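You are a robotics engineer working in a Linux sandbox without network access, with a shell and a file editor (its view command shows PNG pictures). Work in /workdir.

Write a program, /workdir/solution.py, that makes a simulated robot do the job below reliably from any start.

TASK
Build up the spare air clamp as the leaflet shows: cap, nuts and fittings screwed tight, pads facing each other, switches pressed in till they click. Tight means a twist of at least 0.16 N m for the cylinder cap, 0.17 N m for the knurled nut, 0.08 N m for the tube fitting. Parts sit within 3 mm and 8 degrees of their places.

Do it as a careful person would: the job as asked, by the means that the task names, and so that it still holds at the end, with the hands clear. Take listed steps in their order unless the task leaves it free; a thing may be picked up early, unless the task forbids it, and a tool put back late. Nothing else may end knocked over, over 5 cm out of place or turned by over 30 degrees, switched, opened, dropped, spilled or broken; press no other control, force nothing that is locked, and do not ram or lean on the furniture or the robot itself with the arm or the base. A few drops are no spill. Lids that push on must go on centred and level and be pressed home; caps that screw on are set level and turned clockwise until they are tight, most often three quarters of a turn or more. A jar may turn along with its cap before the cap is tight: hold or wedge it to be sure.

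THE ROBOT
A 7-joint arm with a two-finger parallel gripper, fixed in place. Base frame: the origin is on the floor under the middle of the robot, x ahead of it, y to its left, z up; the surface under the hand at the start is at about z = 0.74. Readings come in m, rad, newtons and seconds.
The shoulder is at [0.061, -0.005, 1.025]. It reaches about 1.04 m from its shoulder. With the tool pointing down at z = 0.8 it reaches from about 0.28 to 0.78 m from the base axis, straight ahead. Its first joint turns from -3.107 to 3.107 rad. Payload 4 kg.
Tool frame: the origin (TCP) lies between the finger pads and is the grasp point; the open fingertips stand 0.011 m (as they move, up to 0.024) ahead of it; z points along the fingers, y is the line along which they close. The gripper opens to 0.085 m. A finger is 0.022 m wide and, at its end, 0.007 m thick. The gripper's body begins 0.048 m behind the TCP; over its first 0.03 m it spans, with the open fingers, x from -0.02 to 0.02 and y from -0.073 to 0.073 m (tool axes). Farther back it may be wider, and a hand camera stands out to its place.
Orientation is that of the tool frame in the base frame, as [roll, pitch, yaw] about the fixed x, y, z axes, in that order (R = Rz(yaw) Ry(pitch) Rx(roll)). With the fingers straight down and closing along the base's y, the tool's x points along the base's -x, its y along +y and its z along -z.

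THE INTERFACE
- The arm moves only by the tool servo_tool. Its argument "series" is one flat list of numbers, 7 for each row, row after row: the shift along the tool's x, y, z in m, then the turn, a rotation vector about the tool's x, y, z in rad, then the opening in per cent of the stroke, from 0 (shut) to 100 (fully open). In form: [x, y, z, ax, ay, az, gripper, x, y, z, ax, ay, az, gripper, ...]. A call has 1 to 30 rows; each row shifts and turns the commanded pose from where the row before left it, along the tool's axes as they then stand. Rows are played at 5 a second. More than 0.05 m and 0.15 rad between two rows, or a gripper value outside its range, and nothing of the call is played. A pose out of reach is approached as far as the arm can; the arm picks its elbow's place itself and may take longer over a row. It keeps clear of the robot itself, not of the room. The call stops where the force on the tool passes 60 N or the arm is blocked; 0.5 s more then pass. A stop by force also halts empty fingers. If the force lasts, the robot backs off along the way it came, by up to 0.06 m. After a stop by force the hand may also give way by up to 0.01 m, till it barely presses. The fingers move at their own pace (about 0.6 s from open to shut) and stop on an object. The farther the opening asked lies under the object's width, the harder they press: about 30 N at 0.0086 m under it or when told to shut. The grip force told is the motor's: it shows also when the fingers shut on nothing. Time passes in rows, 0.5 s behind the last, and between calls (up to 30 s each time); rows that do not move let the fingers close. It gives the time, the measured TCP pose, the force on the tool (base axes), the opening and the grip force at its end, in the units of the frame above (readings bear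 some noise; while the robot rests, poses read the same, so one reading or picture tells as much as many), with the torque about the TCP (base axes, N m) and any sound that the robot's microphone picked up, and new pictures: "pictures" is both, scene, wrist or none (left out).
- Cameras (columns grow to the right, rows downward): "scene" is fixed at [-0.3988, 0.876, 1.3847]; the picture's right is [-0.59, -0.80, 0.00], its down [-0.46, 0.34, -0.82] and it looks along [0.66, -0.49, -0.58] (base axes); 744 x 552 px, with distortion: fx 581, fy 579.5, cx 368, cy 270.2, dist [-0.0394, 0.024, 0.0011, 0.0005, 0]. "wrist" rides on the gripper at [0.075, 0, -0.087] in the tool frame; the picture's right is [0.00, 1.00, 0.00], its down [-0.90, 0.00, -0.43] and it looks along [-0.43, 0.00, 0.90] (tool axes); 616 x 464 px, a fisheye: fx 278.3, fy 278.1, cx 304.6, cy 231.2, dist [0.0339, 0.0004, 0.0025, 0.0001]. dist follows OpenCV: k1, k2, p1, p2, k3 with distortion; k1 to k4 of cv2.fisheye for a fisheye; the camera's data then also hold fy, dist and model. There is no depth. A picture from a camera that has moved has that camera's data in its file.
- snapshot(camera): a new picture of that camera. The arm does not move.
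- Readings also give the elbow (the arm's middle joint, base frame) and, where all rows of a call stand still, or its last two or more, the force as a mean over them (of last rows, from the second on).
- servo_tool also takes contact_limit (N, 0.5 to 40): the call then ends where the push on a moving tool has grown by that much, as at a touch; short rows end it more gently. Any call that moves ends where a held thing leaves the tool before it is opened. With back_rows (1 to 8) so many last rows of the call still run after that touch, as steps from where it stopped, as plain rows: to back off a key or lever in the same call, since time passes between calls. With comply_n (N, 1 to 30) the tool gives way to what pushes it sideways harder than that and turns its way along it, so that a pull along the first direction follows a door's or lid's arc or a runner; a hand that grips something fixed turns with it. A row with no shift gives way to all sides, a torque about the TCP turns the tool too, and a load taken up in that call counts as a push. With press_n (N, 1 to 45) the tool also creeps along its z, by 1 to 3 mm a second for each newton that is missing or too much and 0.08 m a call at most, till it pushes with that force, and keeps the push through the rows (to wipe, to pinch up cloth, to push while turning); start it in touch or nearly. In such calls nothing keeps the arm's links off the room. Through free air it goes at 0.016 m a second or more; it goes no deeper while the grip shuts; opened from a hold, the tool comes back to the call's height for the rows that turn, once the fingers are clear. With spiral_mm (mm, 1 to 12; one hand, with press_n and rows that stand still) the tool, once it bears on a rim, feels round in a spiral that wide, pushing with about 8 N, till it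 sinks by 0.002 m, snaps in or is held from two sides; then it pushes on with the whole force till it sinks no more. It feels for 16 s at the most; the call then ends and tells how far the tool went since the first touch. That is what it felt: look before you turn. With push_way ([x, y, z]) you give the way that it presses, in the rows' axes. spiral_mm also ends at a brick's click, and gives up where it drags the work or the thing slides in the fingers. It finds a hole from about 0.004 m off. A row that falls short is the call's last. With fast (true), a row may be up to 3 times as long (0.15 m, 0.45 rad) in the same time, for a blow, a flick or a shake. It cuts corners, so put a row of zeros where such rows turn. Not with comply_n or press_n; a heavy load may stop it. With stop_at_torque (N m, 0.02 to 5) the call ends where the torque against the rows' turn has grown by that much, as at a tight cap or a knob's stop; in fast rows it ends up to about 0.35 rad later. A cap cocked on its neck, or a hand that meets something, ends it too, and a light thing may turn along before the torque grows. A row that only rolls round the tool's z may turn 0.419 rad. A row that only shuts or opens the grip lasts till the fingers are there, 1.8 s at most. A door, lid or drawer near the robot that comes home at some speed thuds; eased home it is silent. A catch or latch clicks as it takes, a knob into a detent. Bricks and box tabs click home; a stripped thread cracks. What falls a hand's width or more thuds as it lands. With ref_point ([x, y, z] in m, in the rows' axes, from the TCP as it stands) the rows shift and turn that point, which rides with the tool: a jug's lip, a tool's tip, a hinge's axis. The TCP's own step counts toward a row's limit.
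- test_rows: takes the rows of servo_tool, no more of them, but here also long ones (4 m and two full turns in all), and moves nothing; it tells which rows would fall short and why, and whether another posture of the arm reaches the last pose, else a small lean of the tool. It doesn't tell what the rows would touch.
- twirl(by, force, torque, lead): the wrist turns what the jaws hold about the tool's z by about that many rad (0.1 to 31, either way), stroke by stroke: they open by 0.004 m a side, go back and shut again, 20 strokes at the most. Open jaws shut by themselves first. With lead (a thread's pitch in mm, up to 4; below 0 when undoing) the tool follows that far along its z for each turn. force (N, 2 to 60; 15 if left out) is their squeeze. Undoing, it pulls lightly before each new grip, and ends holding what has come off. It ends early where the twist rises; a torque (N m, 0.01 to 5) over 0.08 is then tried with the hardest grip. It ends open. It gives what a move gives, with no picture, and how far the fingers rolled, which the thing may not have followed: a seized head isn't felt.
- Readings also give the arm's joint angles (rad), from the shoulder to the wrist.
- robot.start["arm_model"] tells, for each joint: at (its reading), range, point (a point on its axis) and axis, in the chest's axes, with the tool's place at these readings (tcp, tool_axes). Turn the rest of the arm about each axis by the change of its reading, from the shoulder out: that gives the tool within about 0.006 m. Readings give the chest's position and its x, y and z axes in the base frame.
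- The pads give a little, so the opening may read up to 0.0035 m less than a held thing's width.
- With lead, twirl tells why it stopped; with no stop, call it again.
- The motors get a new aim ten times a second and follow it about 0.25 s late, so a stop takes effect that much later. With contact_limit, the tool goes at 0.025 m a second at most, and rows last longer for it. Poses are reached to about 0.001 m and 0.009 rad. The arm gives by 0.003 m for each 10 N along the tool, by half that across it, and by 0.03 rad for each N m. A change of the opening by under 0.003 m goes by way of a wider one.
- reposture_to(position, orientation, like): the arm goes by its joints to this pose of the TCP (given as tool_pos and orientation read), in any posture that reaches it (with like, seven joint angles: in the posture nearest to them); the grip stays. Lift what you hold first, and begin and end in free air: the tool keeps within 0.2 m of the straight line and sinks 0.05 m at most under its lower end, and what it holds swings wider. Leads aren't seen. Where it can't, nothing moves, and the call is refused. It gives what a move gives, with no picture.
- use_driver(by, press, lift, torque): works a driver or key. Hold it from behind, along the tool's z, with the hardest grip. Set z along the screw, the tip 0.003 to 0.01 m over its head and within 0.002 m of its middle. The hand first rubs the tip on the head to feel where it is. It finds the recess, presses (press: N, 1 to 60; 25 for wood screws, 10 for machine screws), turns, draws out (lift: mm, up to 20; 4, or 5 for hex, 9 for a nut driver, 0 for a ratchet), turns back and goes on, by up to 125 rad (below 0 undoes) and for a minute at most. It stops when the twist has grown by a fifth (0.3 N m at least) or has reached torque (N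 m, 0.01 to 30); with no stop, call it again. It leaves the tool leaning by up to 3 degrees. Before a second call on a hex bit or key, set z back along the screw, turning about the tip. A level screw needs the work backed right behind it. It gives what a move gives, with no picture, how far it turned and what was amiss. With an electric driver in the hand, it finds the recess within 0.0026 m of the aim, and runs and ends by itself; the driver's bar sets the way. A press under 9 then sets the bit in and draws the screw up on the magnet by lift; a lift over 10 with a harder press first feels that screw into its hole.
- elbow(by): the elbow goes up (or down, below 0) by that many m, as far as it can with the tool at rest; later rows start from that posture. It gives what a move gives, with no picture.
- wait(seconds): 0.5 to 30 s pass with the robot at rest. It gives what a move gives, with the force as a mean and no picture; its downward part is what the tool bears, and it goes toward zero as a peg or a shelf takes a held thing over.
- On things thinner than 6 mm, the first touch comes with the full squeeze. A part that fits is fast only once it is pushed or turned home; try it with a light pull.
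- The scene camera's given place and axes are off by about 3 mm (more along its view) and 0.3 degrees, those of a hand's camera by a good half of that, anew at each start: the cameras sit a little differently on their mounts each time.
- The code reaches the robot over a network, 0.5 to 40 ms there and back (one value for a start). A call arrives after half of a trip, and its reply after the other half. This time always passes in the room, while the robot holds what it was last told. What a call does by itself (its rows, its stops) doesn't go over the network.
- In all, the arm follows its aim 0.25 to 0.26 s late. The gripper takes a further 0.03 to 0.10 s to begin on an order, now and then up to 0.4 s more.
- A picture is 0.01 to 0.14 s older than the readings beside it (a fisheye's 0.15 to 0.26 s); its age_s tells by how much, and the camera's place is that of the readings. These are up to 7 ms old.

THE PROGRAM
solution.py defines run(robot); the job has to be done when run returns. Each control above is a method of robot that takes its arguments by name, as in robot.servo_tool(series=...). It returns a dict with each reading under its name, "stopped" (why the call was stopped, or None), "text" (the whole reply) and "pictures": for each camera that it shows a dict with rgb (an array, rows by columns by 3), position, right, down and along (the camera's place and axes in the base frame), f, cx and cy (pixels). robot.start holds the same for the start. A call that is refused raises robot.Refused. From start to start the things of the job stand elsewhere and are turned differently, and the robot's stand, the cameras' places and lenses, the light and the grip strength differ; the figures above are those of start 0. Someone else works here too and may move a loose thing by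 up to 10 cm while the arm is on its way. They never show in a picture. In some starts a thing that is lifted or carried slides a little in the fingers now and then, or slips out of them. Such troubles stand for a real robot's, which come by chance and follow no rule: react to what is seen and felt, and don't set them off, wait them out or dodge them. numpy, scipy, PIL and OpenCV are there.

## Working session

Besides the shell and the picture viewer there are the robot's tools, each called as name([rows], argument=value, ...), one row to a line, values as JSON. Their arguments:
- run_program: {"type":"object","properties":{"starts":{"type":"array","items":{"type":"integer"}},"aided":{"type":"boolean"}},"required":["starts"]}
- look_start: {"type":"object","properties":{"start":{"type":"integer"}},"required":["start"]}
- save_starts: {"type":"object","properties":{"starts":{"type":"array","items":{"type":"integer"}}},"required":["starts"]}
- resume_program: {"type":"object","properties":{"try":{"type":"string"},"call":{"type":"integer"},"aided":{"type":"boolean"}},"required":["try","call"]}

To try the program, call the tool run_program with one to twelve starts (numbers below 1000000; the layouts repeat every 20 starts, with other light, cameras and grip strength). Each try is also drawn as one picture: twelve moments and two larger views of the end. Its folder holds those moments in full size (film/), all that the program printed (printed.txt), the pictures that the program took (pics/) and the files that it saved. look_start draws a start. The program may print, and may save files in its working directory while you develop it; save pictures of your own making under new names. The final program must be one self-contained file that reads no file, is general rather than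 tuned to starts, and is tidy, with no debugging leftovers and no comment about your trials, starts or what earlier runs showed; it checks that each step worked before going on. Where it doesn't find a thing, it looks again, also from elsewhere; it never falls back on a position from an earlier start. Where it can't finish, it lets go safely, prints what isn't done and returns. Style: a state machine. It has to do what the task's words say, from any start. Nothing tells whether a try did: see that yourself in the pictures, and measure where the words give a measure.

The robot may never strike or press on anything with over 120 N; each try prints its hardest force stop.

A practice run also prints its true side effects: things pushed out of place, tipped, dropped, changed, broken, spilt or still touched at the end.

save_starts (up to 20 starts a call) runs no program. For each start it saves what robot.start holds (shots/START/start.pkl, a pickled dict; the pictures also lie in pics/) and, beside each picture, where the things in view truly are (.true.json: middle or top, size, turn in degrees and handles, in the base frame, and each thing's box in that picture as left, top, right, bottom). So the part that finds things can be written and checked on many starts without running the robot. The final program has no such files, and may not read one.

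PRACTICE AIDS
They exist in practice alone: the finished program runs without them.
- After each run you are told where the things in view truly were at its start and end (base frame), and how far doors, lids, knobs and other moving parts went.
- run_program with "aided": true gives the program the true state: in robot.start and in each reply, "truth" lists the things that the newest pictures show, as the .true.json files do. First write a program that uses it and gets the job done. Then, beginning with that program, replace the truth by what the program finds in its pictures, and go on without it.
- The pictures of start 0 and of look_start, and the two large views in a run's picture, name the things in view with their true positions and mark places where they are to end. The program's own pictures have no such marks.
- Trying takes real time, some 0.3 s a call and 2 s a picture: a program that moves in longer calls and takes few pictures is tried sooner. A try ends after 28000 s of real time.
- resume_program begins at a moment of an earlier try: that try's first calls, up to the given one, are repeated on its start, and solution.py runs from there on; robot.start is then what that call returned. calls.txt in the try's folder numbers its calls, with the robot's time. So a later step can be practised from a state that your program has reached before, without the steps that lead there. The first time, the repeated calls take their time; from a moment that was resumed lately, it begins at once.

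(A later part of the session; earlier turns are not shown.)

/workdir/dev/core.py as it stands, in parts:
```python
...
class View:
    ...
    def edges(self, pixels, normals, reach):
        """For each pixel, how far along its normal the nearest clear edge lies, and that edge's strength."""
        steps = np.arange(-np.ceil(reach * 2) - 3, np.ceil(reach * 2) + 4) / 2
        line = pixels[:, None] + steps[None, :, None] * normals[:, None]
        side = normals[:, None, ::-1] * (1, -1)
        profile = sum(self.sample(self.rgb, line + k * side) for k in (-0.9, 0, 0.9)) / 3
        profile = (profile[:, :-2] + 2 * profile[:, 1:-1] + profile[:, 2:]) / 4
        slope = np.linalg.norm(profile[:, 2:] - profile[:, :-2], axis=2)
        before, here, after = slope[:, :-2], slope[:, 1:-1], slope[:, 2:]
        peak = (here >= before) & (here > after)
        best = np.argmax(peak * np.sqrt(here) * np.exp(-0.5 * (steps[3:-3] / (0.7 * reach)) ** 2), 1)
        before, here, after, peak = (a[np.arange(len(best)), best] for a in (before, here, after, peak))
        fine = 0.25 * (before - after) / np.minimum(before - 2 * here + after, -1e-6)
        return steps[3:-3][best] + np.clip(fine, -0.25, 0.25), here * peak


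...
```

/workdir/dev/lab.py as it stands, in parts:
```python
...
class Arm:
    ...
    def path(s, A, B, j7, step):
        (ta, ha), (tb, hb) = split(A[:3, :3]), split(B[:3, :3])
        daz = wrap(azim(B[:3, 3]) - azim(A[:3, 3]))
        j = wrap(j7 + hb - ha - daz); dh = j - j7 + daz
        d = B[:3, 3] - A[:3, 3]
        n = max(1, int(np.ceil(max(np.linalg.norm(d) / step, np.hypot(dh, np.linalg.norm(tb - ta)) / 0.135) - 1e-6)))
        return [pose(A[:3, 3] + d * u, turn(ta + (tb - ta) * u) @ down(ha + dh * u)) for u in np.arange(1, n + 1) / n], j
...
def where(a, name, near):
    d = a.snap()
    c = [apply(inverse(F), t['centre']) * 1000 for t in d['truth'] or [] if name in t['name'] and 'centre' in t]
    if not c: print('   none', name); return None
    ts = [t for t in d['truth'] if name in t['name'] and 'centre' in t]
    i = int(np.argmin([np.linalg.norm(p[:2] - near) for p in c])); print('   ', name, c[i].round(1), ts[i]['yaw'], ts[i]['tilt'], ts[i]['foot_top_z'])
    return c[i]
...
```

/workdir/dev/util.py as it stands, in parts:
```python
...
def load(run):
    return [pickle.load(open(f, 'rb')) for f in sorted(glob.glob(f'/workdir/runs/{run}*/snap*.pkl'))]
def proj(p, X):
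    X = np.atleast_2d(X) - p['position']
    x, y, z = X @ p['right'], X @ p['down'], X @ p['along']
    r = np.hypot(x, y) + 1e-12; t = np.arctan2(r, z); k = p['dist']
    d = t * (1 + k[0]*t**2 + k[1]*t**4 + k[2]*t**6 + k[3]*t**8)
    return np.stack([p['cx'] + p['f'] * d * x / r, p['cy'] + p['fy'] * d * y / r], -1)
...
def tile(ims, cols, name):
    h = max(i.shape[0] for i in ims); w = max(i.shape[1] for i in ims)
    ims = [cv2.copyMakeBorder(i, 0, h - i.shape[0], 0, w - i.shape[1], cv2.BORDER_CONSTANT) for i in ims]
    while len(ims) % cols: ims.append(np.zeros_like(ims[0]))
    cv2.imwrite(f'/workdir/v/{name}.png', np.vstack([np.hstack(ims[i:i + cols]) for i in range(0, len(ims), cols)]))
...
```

```bash
mkdir -p /workdir/src; cd /workdir/src; cat > p0_core.py <<'E'
"""Builds up the spare air clamp: finds the parts with the cameras and fits them in the leaflet's order."""
from dataclasses import dataclass
from functools import cached_property, lru_cache

import cv2
import numpy as np
from scipy.spatial.transform import Rotation

cv2.setNumThreads(1)
MM = 1e-3
DEG = np.pi / 180
AHEAD, LEFT, UP = np.eye(3)
TABLE = 0.74


# ---------------------------------------------------------------- poses

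def turn(vector):
    return cv2.Rodrigues(np.asarray(vector, float))[0]


def turn_of(matrix):
    return Rotation.from_matrix(matrix).as_rotvec()


def swing(a, b):
    """The shortest turn that takes direction a to direction b."""
    axis = np.cross(a, b)
    sine = np.linalg.norm(axis)
    return (axis / sine if sine > 1e-9 else LEFT) * np.arctan2(sine, np.dot(a, b))


def pose(position=(0, 0, 0), axes=None):
    T = np.eye(4)
    T[:3, 3] = position
    if axes is not None:
        T[:3, :3] = axes
    return T


def flat(x, y, z, yaw=0.0):
    return pose((x, y, z), turn(UP * yaw))


def inverse(T):
    return pose(-T[:3, :3].T @ T[:3, 3], T[:3, :3].T)


def apply(T, points):
    return np.asarray(points, float) @ T[:3, :3].T + T[:3, 3]


def shifted(T, by):
    return pose(T[:3, 3] + by, T[:3, :3])


def turned(T, vector, about):
    R = turn(vector)
    return pose(about + R @ (T[:3, 3] - about), R @ T[:3, :3])


def yaw_of(T):
    return np.arctan2(T[1, 0], T[0, 0])


def wrap(angle):
    return (angle + np.pi) % (2 * np.pi) - np.pi


def length(v):
    return np.linalg.norm(v, axis=-1)


def unit(v):
    return v / (length(v)[..., None] + 1e-12)


def ramp(value, low, high):
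    """-1 up to low, 1 from high on."""
    return np.clip(2 * (value - low) / (high - low) - 1, -1, 1)


# ---------------------------------------------------------------- shapes

class Shape:
    """A rigid thing made of boxes and upright rods, given in mm.

    boxes: (x0, x1, y0, y1, z0, z1, edge radius, colour); rods: (x, y, radius, z0, z1, colour);
    rings (x, y, radius, z, facing) and frames (x0, x1, y0, y1, z, facing) are the rims of holes.
    """

    def __init__(self, boxes=(), rods=(), rings=(), frames=(), step=1.5):
        self.boxes = np.array([b[:6] for b in boxes], float).reshape(-1, 3, 2) * MM
        self.rods = np.array([r[:5] for r in rods], float).reshape(-1, 5) * MM
        self.boxes.sort(axis=2)
        self.colours = [solid[-1] for solid in (*boxes, *rods)]
        self.step = step * MM
        curves, self.hulls = [], []
        for box, (*_, bevel, _) in zip(self.boxes, boxes):
            corners = np.stack(np.meshgrid(*box, indexing='ij'), -1).reshape(8, 3)
            self.hulls.append(corners)
            for a, b in [(corners[i], corners[i | bit]) for i in range(8) for bit in (1, 2, 4) if not i & bit]:
                curves.append(self.line(a, b, outward=np.sign(a - box.mean(1)) * (a == b), bevel=bevel * MM))
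        for x, y, radius, z0, z1 in self.rods:
            curves += [self.circle(x, y, radius, z) for z in (z0, z1)]
            self.hulls.append(np.vstack([self.circle(x, y, radius, z, count=20)[:, :3] for z in (z0, z1)]))
        for *size, facing in rings:
            curves.append(self.circle(*np.array(size) * MM, facing))
        for *size, facing in frames:
            x0, x1, y0, y1, z = np.array(size) * MM
            corners = np.array([(x0, y0, z), (x1, y0, z), (x1, y1, z), (x0, y1, z)])
            curves += [self.line(corners[i - 1], corners[i], facing) for i in range(4)]
        self.curves = np.vstack(curves)
        self.corners = np.vstack(self.hulls)
        self.wires = np.vstack([self.corners, self.curves[::max(1, round(3 / step)), :3]])
        self.middle = (self.corners.min(0) + self.corners.max(0)) / 2
        self.radius = length(self.corners - self.middle).max()

    def line(self, a, b, facing=0, outward=(0, 0, 0), bevel=0.0):
        """Rows of point, tangent, outward way, edge radius and facing along a straight edge."""
        count = max(1, int(length(b - a) / self.step))
        at = (np.arange(count)[:, None] + 1.0) / (count + 1)
        return np.hstack([a + at * (b - a), np.tile([*unit(b - a), *outward, bevel, facing], (count, 1))])

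    def circle(self, x, y, radius, z, facing=0, count=None):
        count = count or max(16, int(2 * np.pi * radius / self.step))
        angle = np.arange(count) * 2 * np.pi / count
        c, s, o = np.cos(angle), np.sin(angle), np.zeros(count)
        return np.stack([x + radius * c, y + radius * s, z + o, -s, c, o, o, o, o, o, facing + o], 1)

    def outline(self, eye):
        """Points on the edges as seen from eye, their tangents, and how far each can be relied on (0 if hidden)."""
        curves = [self.curves]
        for x, y, radius, z0, z1 in self.rods:
            dx, dy = eye[0] - x, eye[1] - y
            spread = np.arccos(min(1.0, radius / max(np.hypot(dx, dy), 1e-6)))
            for angle in np.arctan2(dy, dx) + np.array([-spread, spread]):
                foot = np.array([x + radius * np.cos(angle), y + radius * np.sin(angle), z0])
                curves.append(self.line(foot, foot + UP * (z1 - z0)))
        points, tangents, outward, bevel, facing = np.hsplit(np.vstack(curves), (3, 6, 9, 10))
        rays = unit(eye - points)
        seen = (facing[:, 0] == 0) | (facing[:, 0] * rays[:, 2] > 0.3)
        seen &= (np.abs((rays * tangents).sum(1)) < 0.95) & ~self.hides(points, eye)
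        crease = ((outward * rays) > 0).sum(1, keepdims=True) == 2
        across = unit(np.cross(tangents, rays))
        bulge = np.where(crease, unit(outward), across * np.sign((across * outward).sum(1, keepdims=True)))
        trust = np.where(crease, 1 / (1 + (bevel / (0.6 * MM)) ** 2), 1)[:, 0] * np.where(facing[:, 0], 2, 1)
        return points + bevel * (bulge - outward), tangents, seen * trust

    def hides(self, points, eye, grow=-0.04 * MM):
        """Which of the points lie behind the shape as seen from eye."""
        way = eye - points + 1e-9
        hidden = np.zeros(len(points), bool)
        for box in self.boxes:
            a, b = (box[:, 0] - grow - points) / way, (box[:, 1] + grow - points) / way
            hidden |= np.maximum(np.minimum(a, b).max(1), 0) < np.minimum(np.maximum(a, b).min(1), 1)
        for x, y, radius, z0, z1 in self.rods:
            off = points[:, :2] - (x, y)
            square = (way[:, :2] ** 2).sum(1)
            mid = -(off * way[:, :2]).sum(1) / square
            half = np.sqrt(np.maximum(mid ** 2 - ((off ** 2).sum(1) - (radius + grow) ** 2) / square, 0))
            a, b = (z0 - grow - points[:, 2]) / way[:, 2], (z1 + grow - points[:, 2]) / way[:, 2]
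            enter = np.maximum(np.maximum(np.minimum(a, b), mid - half), 0)
            hidden |= enter < np.minimum(np.minimum(np.maximum(a, b), mid + half), 1)
        return hidden

    def distance(self, points, limit):
        """The least distance of the points from the shape, up to limit."""
        low, high = self.corners.min(0) - limit, self.corners.max(0) + limit
        points = points[((points > low) & (points < high)).all(1)]
        if len(points) == 0:
            return limit
        gaps = [np.maximum(box[:, 0] - points, points - box[:, 1]) for box in self.boxes]
        gaps += [np.stack([np.hypot(points[:, 0] - x, points[:, 1] - y) - radius,
                           np.maximum(z0 - points[:, 2], points[:, 2] - z1)], 1) for x, y, radius, z0, z1 in self.rods]
        return min(limit, *(length(np.maximum(gap, 0)).min() for gap in gaps))


@dataclass(eq=False)
class Body:
    """A shape at a pose."""
    shape: Shape
    pose: np.ndarray

    @property
    def middle(self):
        return apply(self.pose, self.shape.middle)

    @property
    def bottom(self):
        return apply(self.pose, self.shape.corners)[:, 2].min()

    def gap(self, others, limit=15 * MM):
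        """The least distance to the other bodies, up to limit."""
        for other in others:
            if length(self.middle - other.middle) < self.shape.radius + other.shape.radius + limit:
                T = inverse(self.pose) @ other.pose
                limit = self.shape.distance(apply(T, other.shape.wires), limit)
                limit = other.shape.distance(apply(inverse(T), self.shape.wires), max(limit, 1e-6))
        return limit


E
cat > p1_things.py <<'E'
# ---------------------------------------------------------------- the things of the job

SIDES = (1, -1)
POSE_DOWN = np.diag([-1.0, 1.0, -1.0])


def fingertip(width):
    """How far the fingertips stand ahead of the TCP at this opening."""
    return np.interp(width / MM, (0, 26, 40, 51, 70, 85), (23.9, 23.7, 22.5, 20.8, 16.3, 10.9)) * MM


@lru_cache(None)
def hand_shape(width_mm):
    half, tip = width_mm / 2, fingertip(width_mm * MM) / MM
    boxes = [(-21, 21, -63 - half / 3.5, 63 + half / 3.5, -110, -48, 0, ''),
             (-20, 20, -49 - half * 0.62, 49 + half * 0.62, -48, tip - 55, 0, ''),
             (62, 100, -16, 16, -128, -77, 0, ''), (25, 78, -54, 54, -185, -125, 0, ''),
             (-62, -30, -22, 22, -130, -85, 0, '')]
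    for s in SIDES:
        boxes += [(-11, 11, s * half, s * (half + 7.5), tip - 38, tip, 0, ''),
                  (-11, 11, s * (half + 7.5), s * (half + 15), tip - 38, tip - 6, 0, ''),
                  (-19.5, 19.5, s * half, s * (half + 16), tip - 56, tip - 38, 0, ''),
                  (-14, 14, s * (half + 15), s * (half + 35), tip - 56, tip - 36, 0, '')]
    rods = [(0, 0, 42, z - 55, z, '') for z in range(-80, -330, -55)]
    return Shape(boxes, rods, step=6)


def hand(tool, width):
    return Body(hand_shape(round(width / MM)), tool)


@dataclass
class Grip:
    """A way to hold a part: the point between the pads, the line along which they close, and the width there."""
    point: tuple
    axis: np.ndarray
    width: float


@dataclass
class Thread:
    turns: float
    lead: float
    tight: float


@dataclass(eq=False)
class Kind:
    """A sort of thing. Lengths are in mm.

    rests: the directions that can face down on the table, the proper one first.
    grips: the first is the one to fit it with. spins: in how many turns about its upright axis it looks the same.
    seats: (x, y, yaw) of its places on the clamp. Its foot first meets the clamp at the height rim,
    slides down to home, and ends at seated. push is the force for sliding it in.
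    """
    name: str
    shape: Shape
    rests: tuple = (-UP,)
    grips: tuple = ()
    spins: int = 1
    seats: tuple = ()
    rim: float = 0
    home: float = 0
    seated: float = 0
    push: float = 8
    thread: Thread = None

    @property
    def round(self):
        return self.spins > 2

    def resting(self, down, x=0.0, y=0.0, yaw=0.0):
        """Its pose with this direction on the table and its middle over (x, y)."""
        T = pose(axes=turn(UP * yaw) @ turn(swing(down, -UP)))
        middle = apply(T, self.shape.middle)
        return shifted(T, (x - middle[0], y - middle[1], TABLE - Body(self.shape, T).bottom))


CLAMP = Kind('clamp body', Shape(
    boxes=[(-81, 54.5, -104, 104, 0, 8, 1, 'grey'), (-30, 30, -91.2, 91.2, 8, 48, 1, 'grey'),
           (-75.3, -30, -50.8, 50.8, 8, 30, 1, 'grey'), (30, 48, -34, 34, 8, 40, 1, 'grey')],
    rods=[(0, 0, 19.1, 48, 56, 'grey')] + [(0, s * 78, 2.85, 48, 70, 'grey') for s in SIDES]
    + [(0, s * 56, 2.4, 48, 59, 'grey') for s in SIDES],
    rings=[(0, 0, 16, 56, 1)] + [(-62.2, s * 32, 5, 30, 1) for s in SIDES],
    frames=[(34.8, 42.8, s * 14, s * 24, 40, 1) for s in SIDES], step=2))
RACK = Kind('switch rack', Shape(boxes=[(-14, 14, -80, 80, 0, 12, 0.5, 'white')], step=2), spins=2)
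RACK_FLOOR = 3 * MM
LEAFLET = Shape(boxes=[(0, 150, -212, 212, 0, 330, 0, 'white')], step=8)
LEAFLET_LEAN = 36 * DEG

PISTON = Kind(
    'piston', Shape(rods=[(0, 0, 15.5, 0, 14, 'brass'), (0, 0, 6, 14, 50, 'steel')], step=1),
    rests=(-UP, AHEAD, unit(AHEAD + 0.264 * UP)), grips=(Grip((0, 0, 40), LEFT, 12), Grip((0, 0, 9), LEFT, 30.5)),
    spins=24, seats=((0, 0, 0),), rim=56, home=26, seated=26)
SPRING = Kind(
    'spring', Shape(rods=[(0, 0, 8.8, 0, 15, 'wire')], rings=[(0, 0, 7.1, 15, 1)], step=1),
    rests=(-UP, AHEAD), grips=(Grip((0, 0, 10), LEFT, 17.5),),
    spins=24, seats=((0, 0, 0),), rim=76, home=54, seated=40, push=4)
CAP = Kind(
    'cylinder cap', Shape(rods=[(0, 0, 23, 0, 14, 'blue')], rings=[(0, 0, 6.55, 14, 1), (0, 0, 19.3, 0, -1)], step=1),
    rests=(-UP, UP, AHEAD), grips=(Grip((0, 0, 10), LEFT, 45.5),),
    spins=24, seats=((0, 0, 0),), rim=68, home=52.5, seated=48, push=10, thread=Thread(3, 1.5, 0.16))
JAW = Kind(
    'jaw', Shape(boxes=[(-28, 28, -20, 20, 0, 8, 0.5, 'grey'), (-28.3, -17.3, -13, 13, 8, 22, 0.4, 'grey'),
                        (-21.2, -17.3, -13, 13, 22, 54, 0.4, 'grey')]
                 + [(-28.3, -21.2, s * 8.85, s * 13, 22, 54, 0.3, 'grey') for s in SIDES]
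                 + [(-28.3, -25.7, s * 4.6, s * 8.85, 22, 54, 0.3, 'grey') for s in SIDES],
                 rings=[(x, 0, r, z, facing) for x, r in ((16, 3.5), (-6, 3)) for z, facing in ((8, 1), (0, -1))],
                 step=1),
    rests=(-UP, LEFT, -LEFT, -AHEAD, unit(AHEAD + UP)),
    grips=(Grip((-22.8, 0, 40), LEFT, 26), Grip((-22.8, 0, 40), AHEAD, 11)),
    seats=((0, 62, 90), (0, -62, -90)), rim=70, home=48, seated=48, push=4)
NUT = Kind(
    'knurled nut', Shape(rods=[(0, 0, 11.9, 0, 14, 'brass')], rings=[(0, 0, 3.2, 14, 1), (0, 0, 3.2, 0, -1)], step=1),
    rests=(-UP, AHEAD), grips=(Grip((0, 0, 10), LEFT, 23.5),),
    spins=24, seats=((0, 78, 0), (0, -78, 0)), rim=70, home=62, seated=56, push=6, thread=Thread(6, 1.0, 0.17))
PAD = Kind(
    'grip pad', Shape(boxes=[(1, 6, -20, 20, 0, 38, 0.3, 'brass'), (-2.35, 1, -4, 4, 0, 30, 0.1, 'brass'),
                             (-6, -2.35, -7.8, 7.8, 0, 30, 0.2, 'brass')], step=1),
    rests=(-UP, AHEAD, -AHEAD, LEFT, -LEFT, UP),
    grips=(Grip((3.5, 0, 26), LEFT, 40), Grip((0, 0, 22), AHEAD, 12)),
    seats=((0, 34.4, -90), (0, -34.4, 90)), rim=102, home=70, seated=70)
FITTING = Kind(
    'tube fitting', Shape(rods=[(0, 0, 4.5, 0, 7, 'brass'), (0, 0, 8.2, 7, 24.3, 'steel'),
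                                (0, 0, 7.2, 24.3, 30, 'blue')], rings=[(0, 0, 3, 30, 1)], step=1),
    rests=(-UP, AHEAD, UP), grips=(Grip((0, 0, 18), LEFT, 16.8),),
    spins=24, seats=((-62.2, 32, 0), (-62.2, -32, 0)), rim=30, home=26, seated=23, push=6, thread=Thread(3, 1.0, 0.08))
SWITCH = Kind(
    'reed switch', Shape(boxes=[(-3.4, 3.4, -4.45, 4.45, 0, 32.2, 0.2, 'black'),
                                (-2.15, 2.15, -3.2, 3.2, 32.2, 33, 0, 'red')], step=1),
    rests=(-UP, AHEAD, LEFT), grips=(Grip((0, 0, 29.5), LEFT, 9), Grip((0, 0, 24), AHEAD, 7)),
    spins=2, seats=((38.8, 19, 0), (38.8, -19, 0)), rim=40, home=26, seated=26)
PARTS = (PISTON, SPRING, CAP, JAW, NUT, PAD, FITTING, SWITCH)


@dataclass(eq=False)
class Thing(Body):
    kind: Kind = None
    score: float = 0.0

    @classmethod
    def of(cls, kind, T, score=0.0):
        return cls(kind.shape, T, kind, score)

    @property
    def down(self):
        return -self.pose[2, :3]

    @property
    def upright(self):
        return self.pose[2, 2] > 0.99


E
cat > p2_view.py <<'E'
# ---------------------------------------------------------------- pictures

class View:
    """A picture with its camera. mount corrects the camera's given place; a hand in the picture is left out."""

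    def __init__(self, picture, mount=np.eye(4), own_hand=None):
        self.rgb = np.asarray(picture['rgb'], np.float32)
        axes = np.stack([picture['right'], picture['down'], picture['along']], 1)
        self.given = pose(picture['position'], Rotation.from_matrix(axes).as_matrix())
        self.place = self.given @ mount
        self.focal = np.array([picture['f'], picture.get('fy', picture['f'])])
        self.centre = np.array([picture['cx'], picture['cy']])
        self.dist = np.asarray(picture.get('dist', np.zeros(5)), float)
        self.fisheye = picture.get('model') == 'fisheye'
        self.usable = np.zeros(self.rgb.shape[:2], np.uint8)
        self.usable[3:-3, 3:-3] = 1
        if self.fisheye:
            rows, columns = np.indices(self.usable.shape)
            self.usable[np.hypot(columns - self.centre[0], rows - self.centre[1]) > 1.08 * self.focal[0]] = 0
        if own_hand:
            self.leave_out(own_hand)

    @property
    def eye(self):
        return self.place[:3, 3]

    def leave_out(self, body):
        """Marks the pixels that the boxes of the body cover."""
        covered = np.zeros_like(self.usable)
        for box in body.shape.boxes:
            points = np.stack(np.meshgrid(*np.linspace(box[:, 0], box[:, 1], 4).T), -1).reshape(-1, 3)
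            local = apply(inverse(self.place) @ body.pose, points)
            if local[:, 2].min() > 0 and box[0, 0] < 0 < box[0, 1]:
                cv2.fillConvexPoly(covered, cv2.convexHull(np.round(self.lens(local)).astype(np.int32)), 1)
        self.usable[cv2.dilate(covered, np.ones((3, 3), np.uint8)) > 0] = 0

    def lens(self, local):
        x, y, z = local[..., 0], local[..., 1], local[..., 2]
        k = self.dist
        if self.fisheye:
            r = np.hypot(x, y) + 1e-12
            t = np.arctan2(r, z)
            t2 = t * t
            scale = t * (1 + t2 * (k[0] + t2 * (k[1] + t2 * (k[2] + t2 * k[3])))) / r
            return np.stack([x * scale, y * scale], -1) * self.focal + self.centre
        z = np.maximum(z, 1e-3)
        x, y = np.clip(x / z, -2, 2), np.clip(y / z, -2, 2)
        r2 = np.minimum(x * x + y * y, 2.0)
        scale = 1 + r2 * (k[0] + r2 * (k[1] + r2 * k[4]))
        return np.stack([x * scale + 2 * k[2] * x * y + k[3] * (r2 + 2 * x * x),
                         y * scale + 2 * k[3] * x * y + k[2] * (r2 + 2 * y * y)], -1) * self.focal + self.centre

    def project(self, points):
        return self.lens((points - self.eye) @ self.place[:3, :3])

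    def sample(self, image, pixels):
        pixels = pixels.astype(np.float32)
        return cv2.remap(image, pixels[..., 0], pixels[..., 1], cv2.INTER_LINEAR)

    def shows(self, points):
        return self.sample(self.usable, self.project(points)[None])[0] > 0

    def edges(self, pixels, normals, reach):
        """For each pixel, how far along its normal the nearest clear edge lies, and that edge's strength."""
        steps = np.arange(-np.ceil(reach * 2) - 3, np.ceil(reach * 2) + 4) / 2
        line = pixels[:, None] + steps[None, :, None] * normals[:, None]
        side = normals[:, None, ::-1] * (1, -1)
        profile = sum(self.sample(self.rgb, line + k * side) for k in (-0.9, 0, 0.9)) / 3
        profile = (profile[:, :-2] + 2 * profile[:, 1:-1] + profile[:, 2:]) / 4
        slope = length(profile[:, 2:] - profile[:, :-2])
        before, here, after = slope[:, :-2], slope[:, 1:-1], slope[:, 2:]
        peak = (here >= before) & (here > after)
        best = np.argmax(peak * np.sqrt(here) * np.exp(-0.5 * (steps[3:-3] / (0.7 * reach)) ** 2), 1)
        before, here, after, peak = (a[np.arange(len(best)), best] for a in (before, here, after, peak))
        fine = 0.25 * (before - after) / np.minimum(before - 2 * here + after, -1e-6)
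        return steps[3:-3][best] + np.clip(fine, -0.25, 0.25), here * peak

    def match(self, shape, T, reach, cover):
        """Pairs the shape's visible edges with the picture's: points, normals, places along these, weights."""
        points, tangents, trust = shape.outline(apply(inverse(T), self.eye))
        world = apply(T, points)
        keep = (trust > 0) & self.shows(world)
        for other in cover:
            back = inverse(other.pose)
            keep[keep] = ~other.shape.hides(apply(back, world[keep]), apply(back, self.eye))
        if keep.sum() < 8:
            return None
        pixels = self.project(world[keep])
        normals = unit(self.project(world[keep] + 1e-4 * tangents[keep] @ T[:3, :3].T) - pixels)[:, ::-1] * (1, -1)
        offset, strength = self.edges(pixels, normals, reach)
        weight = np.clip((strength - 3) / 12, 0, 1) * trust[keep]
        return points[keep], normals, (pixels * normals).sum(1) + offset, weight, trust[keep]


def adjust(views, shape, model, spread, reaches, cover=(), start=None):
    """Fits the numbers q of model(q) -> (pose of the shape, camera correction or None) to the edges in the views.

    spread tells how far each number is expected from 0. Returns q and the share of the edges that were found.
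    """
    spread = np.asarray(spread, float)
    q = np.zeros(len(spread)) if start is None else np.array(start, float)

    def misses(numbers, pairs):
        T, mount = model(numbers)
        found = []
        for view, (points, normals, places, _, _) in pairs:
            camera = view.place if mount is None else view.given @ mount
            found.append(places - (view.lens(apply(inverse(camera) @ T, points)) * normals).sum(1))
        return np.concatenate(found)

    for reach in reaches:
        T, mount = model(q)
        if mount is not None:
            for view in views:
                view.place = view.given @ mount
        pairs = [(view, view.match(shape, T, reach, cover)) for view in views]
        pairs = [pair for pair in pairs if pair[1]]
        if not pairs:
            return q, 0.0
        miss = misses(q, pairs)
        slopes = np.stack([(miss - misses(q + nudge, pairs)) / 1e-5 for nudge in 1e-5 * np.eye(len(q))], 1)
        weight, trust = (np.concatenate([match[i] for _, match in pairs]) for i in (3, 4))
        change = np.zeros(len(q))
        for _ in range(4):
            w = weight / (1 + ((miss - slopes @ change) / (0.3 * reach)) ** 2) ** 2
            change = np.linalg.solve(slopes.T * w @ slopes + np.diag(spread ** -2.0),
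                                     slopes.T @ (w * miss) - q / spread ** 2)
        q += change
    return q, float(weight @ (np.abs(miss - slopes @ change) < 0.7) / trust.sum())


def settle(views, thing, cover=(), reaches=(4, 3, 2, 1.5, 1.2)):
    """The thing, shifted and turned on its support to where its edges are seen, scored by the share found."""
    def model(q):
        return shifted(turned(thing.pose, UP * q[2], thing.middle), (q[0], q[1], 0)), None

    spin = 1e-6 if thing.kind.round and abs(thing.down[2]) > 0.99 else 0.1
    q, share = adjust(views, thing.shape, model, (5 * MM, 5 * MM, spin), reaches, cover)
    return Thing.of(thing.kind, model(q)[0], share)


E
cat > p3_find.py <<'E'
# ---------------------------------------------------------------- finding things

NEUTRAL = np.array([0.13, 0.09], np.float32)
HUES = {'brass': -76 * DEG, 'blue': 124 * DEG, 'red': -4 * DEG}
DULL = ('grey', 'white', 'black', 'steel', 'wire')


def tint_of(rgb):
    log = np.log(rgb + 8)
    return log[..., (0, 2)] - log[..., 1:2]


def mat_tint(view):
    """The greenest of the tints that are common in the picture."""
    tints = tint_of(cv2.GaussianBlur(view.rgb, (0, 0), 1))[(view.usable > 0) & (view.rgb[..., 1] > 50)]
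    counts = cv2.GaussianBlur(np.histogram2d(*tints.T, bins=100, range=[(-0.5, 0.5)] * 2)[0], (0, 0), 1.5)
    peaks = np.argwhere((counts == cv2.dilate(counts, np.ones((7, 7)))) & (counts > 0.1 * counts.max()))
    return ((peaks[np.argmin(peaks.sum(1))] + 0.5) / 100 - 0.5).astype(np.float32)


class Plan:
    """A view laid out on the table around a point, with maps from -1 to 1 of the evidence for each colour."""

    def __init__(self, view, centre, half, cell):
        self.view, self.cell = view, cell
        self.origin = np.asarray(centre[:2]) - half
        size = int(2 * half / cell)
        rows, columns = np.indices((size, size), np.float32)
        pixels = view.project(np.dstack([self.place(np.dstack([columns, rows])), np.full(rows.shape, TABLE)]))
        rgb = view.sample(view.rgb, pixels)
        self.known = view.sample(view.usable, pixels) > 0
        tint = tint_of(cv2.GaussianBlur(rgb, (0, 0), 0.6)) - mat_tint(view)
        light = np.log(rgb[..., 1] + 8)
        plain = ((length(tint) < 0.06) & self.known).astype(np.float32)
        box = (int(0.1 / cell),) * 2
        light -= cv2.blur(light * plain, box) / (cv2.blur(plain, box) + 1e-6)
        hue = tint - NEUTRAL
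        strength, angle = length(hue), np.arctan2(hue[..., 1], hue[..., 0])
        maps = {name: ramp(strength * (np.abs(wrap(angle - at)) < 0.55), 0.25, 0.5) for name, at in HUES.items()}
        dull = -np.maximum.reduce(list(maps.values()))
        pale = ramp(tint @ NEUTRAL / (NEUTRAL @ NEUTRAL), 0.25, 0.7)
        other = np.maximum(pale, ramp(-light, 0.35, 0.7))
        rough = np.sqrt(cv2.GaussianBlur((light - cv2.GaussianBlur(light, (0, 0), 1.5)) ** 2, (0, 0), 1.5))
        maps['grey'] = np.minimum(other, dull)
        maps['white'] = np.minimum(pale, ramp(light, -0.2, 0.05))
        maps['black'] = np.minimum(ramp(-light, 0.7, 1.1), dull)
        maps['steel'] = np.minimum(np.maximum(0.5 * other, 0), dull)
        maps['wire'] = np.minimum(ramp(rough, 0.03, 0.09), dull)
        self.maps = {name: np.where(self.known, value, 0).astype(np.float32) for name, value in maps.items()}
        self.mat = self.known & (other < 0) & (dull > 0) & (length(tint) < 0.12)

    def place(self, cells):
        return self.origin + cells * self.cell

    def cells(self, points):
        """Where points in space show on the plan."""
        eye = self.view.eye
        stretch = (eye[2] - TABLE) / np.maximum(eye[2] - points[..., 2:], 5 * MM)
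        return (eye[:2] + (points[..., :2] - eye[:2]) * stretch - self.origin) / self.cell

    def paint(self, body, canvas, corner=(0, 0)):
        """Draws the body's solids, numbered from 1, on a canvas that begins at this cell."""
        hulls = [apply(body.pose, hull) for hull in body.shape.hulls]
        for i in np.argsort([-length(hull.mean(0) - self.view.eye) for hull in hulls]):
            outline = cv2.convexHull(np.round(8 * (self.cells(hulls[i]) - corner)).astype(np.int32))
            cv2.fillConvexPoly(canvas, outline, int(i + 1), shift=3)
        return canvas

    def shadow(self, body, grow=0.0):
        covered = self.paint(body, np.zeros(self.known.shape, np.uint8))
        return cv2.dilate(covered, np.ones((2 * round(grow / self.cell) + 1,) * 2, np.uint8)) > 0

    def explain(self, body):
        """Takes the body's own colours out of the evidence; others may stand in front of it or behind."""
        near, under = self.shadow(body, 2.5 * MM), self.shadow(body)
        for name, evidence in self.maps.items():
            evidence[under] = np.maximum(evidence[under], 0)
            if name in body.shape.colours or (name in DULL and name != 'black'):
                evidence[near] = np.minimum(evidence[near], 0)

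    def blot(self, region):
        for evidence in self.maps.values():
            evidence[region] = 0

    def support(self, body, slack):
        """The evidence for the body at each shift of up to slack cells, and the cells it covers."""
        corners = self.cells(apply(body.pose, body.shape.corners))
        low, high = np.floor(corners.min(0)).astype(int) - 1, np.ceil(corners.max(0)).astype(int) + 2
        total = np.zeros((2 * slack + 1,) * 2, np.float32)
        if (low < slack).any() or (high > len(self.known) - slack).any():
            return total, 0
        solids = self.paint(body, np.zeros((high - low)[::-1], np.uint8), low)
        window = np.s_[low[1] - slack:high[1] + slack, low[0] - slack:high[0] + slack]
        area = 0
        for colour in set(body.shape.colours):
            stencil = np.array([0] + [own == colour for own in body.shape.colours], np.float32)[solids]
            total += cv2.matchTemplate(self.maps[colour][window], stencil, cv2.TM_CCORR)
            area += stencil.sum() * (colour != 'steel')
        return total, area

    def spots(self, colour, area):
        """The middles of the patches of this colour that are larger than area, the largest first."""
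        patches = cv2.morphologyEx((self.maps[colour] > 0.3).astype(np.uint8), cv2.MORPH_OPEN, np.ones((2, 2)))
        _, _, stats, middles = cv2.connectedComponentsWithStats(patches)
        order = [i for i in np.argsort(-stats[:, 4]) if i and stats[i, 4] * self.cell ** 2 > area]
        return [self.place(middles[i]) for i in order]


E
python3 - <<'E'
exec(''.join(open(f'/workdir/src/{f}').read() for f in ('p0_core.py','p1_things.py','p2_view.py','p3_find.py')))
import sys,pickle; sys.path.insert(0,'/workdir/dev')
from util import load,tile
S=load('008'); ims=[]
for s in (S[1],S[5],S[9],S[10]):
    v=View(s,own_hand=hand(s['tool'],s['opening']))
    im=(255*(s['rgb'][...,::-1]/255.)**0.6).astype(np.uint8); im[v.usable==0,2]=200; ims.append(im)
tile(ims,2,'a')
import time; t=time.time()
p=Plan(View(S[1],own_hand=hand(S[1]['tool'],S[1]['opening'])),(0.42,0.36),0.25,1.25*MM); print(time.time()-t)
tile([cv2.cvtColor(((p.maps[k]+1)*127).astype(np.uint8),cv2.COLOR_GRAY2BGR) for k in p.maps],4,'b'); print(list(p.maps))
E
```

```text
0.09298443794250488
['brass', 'blue', 'red', 'grey', 'white', 'black', 'steel', 'wire']
```

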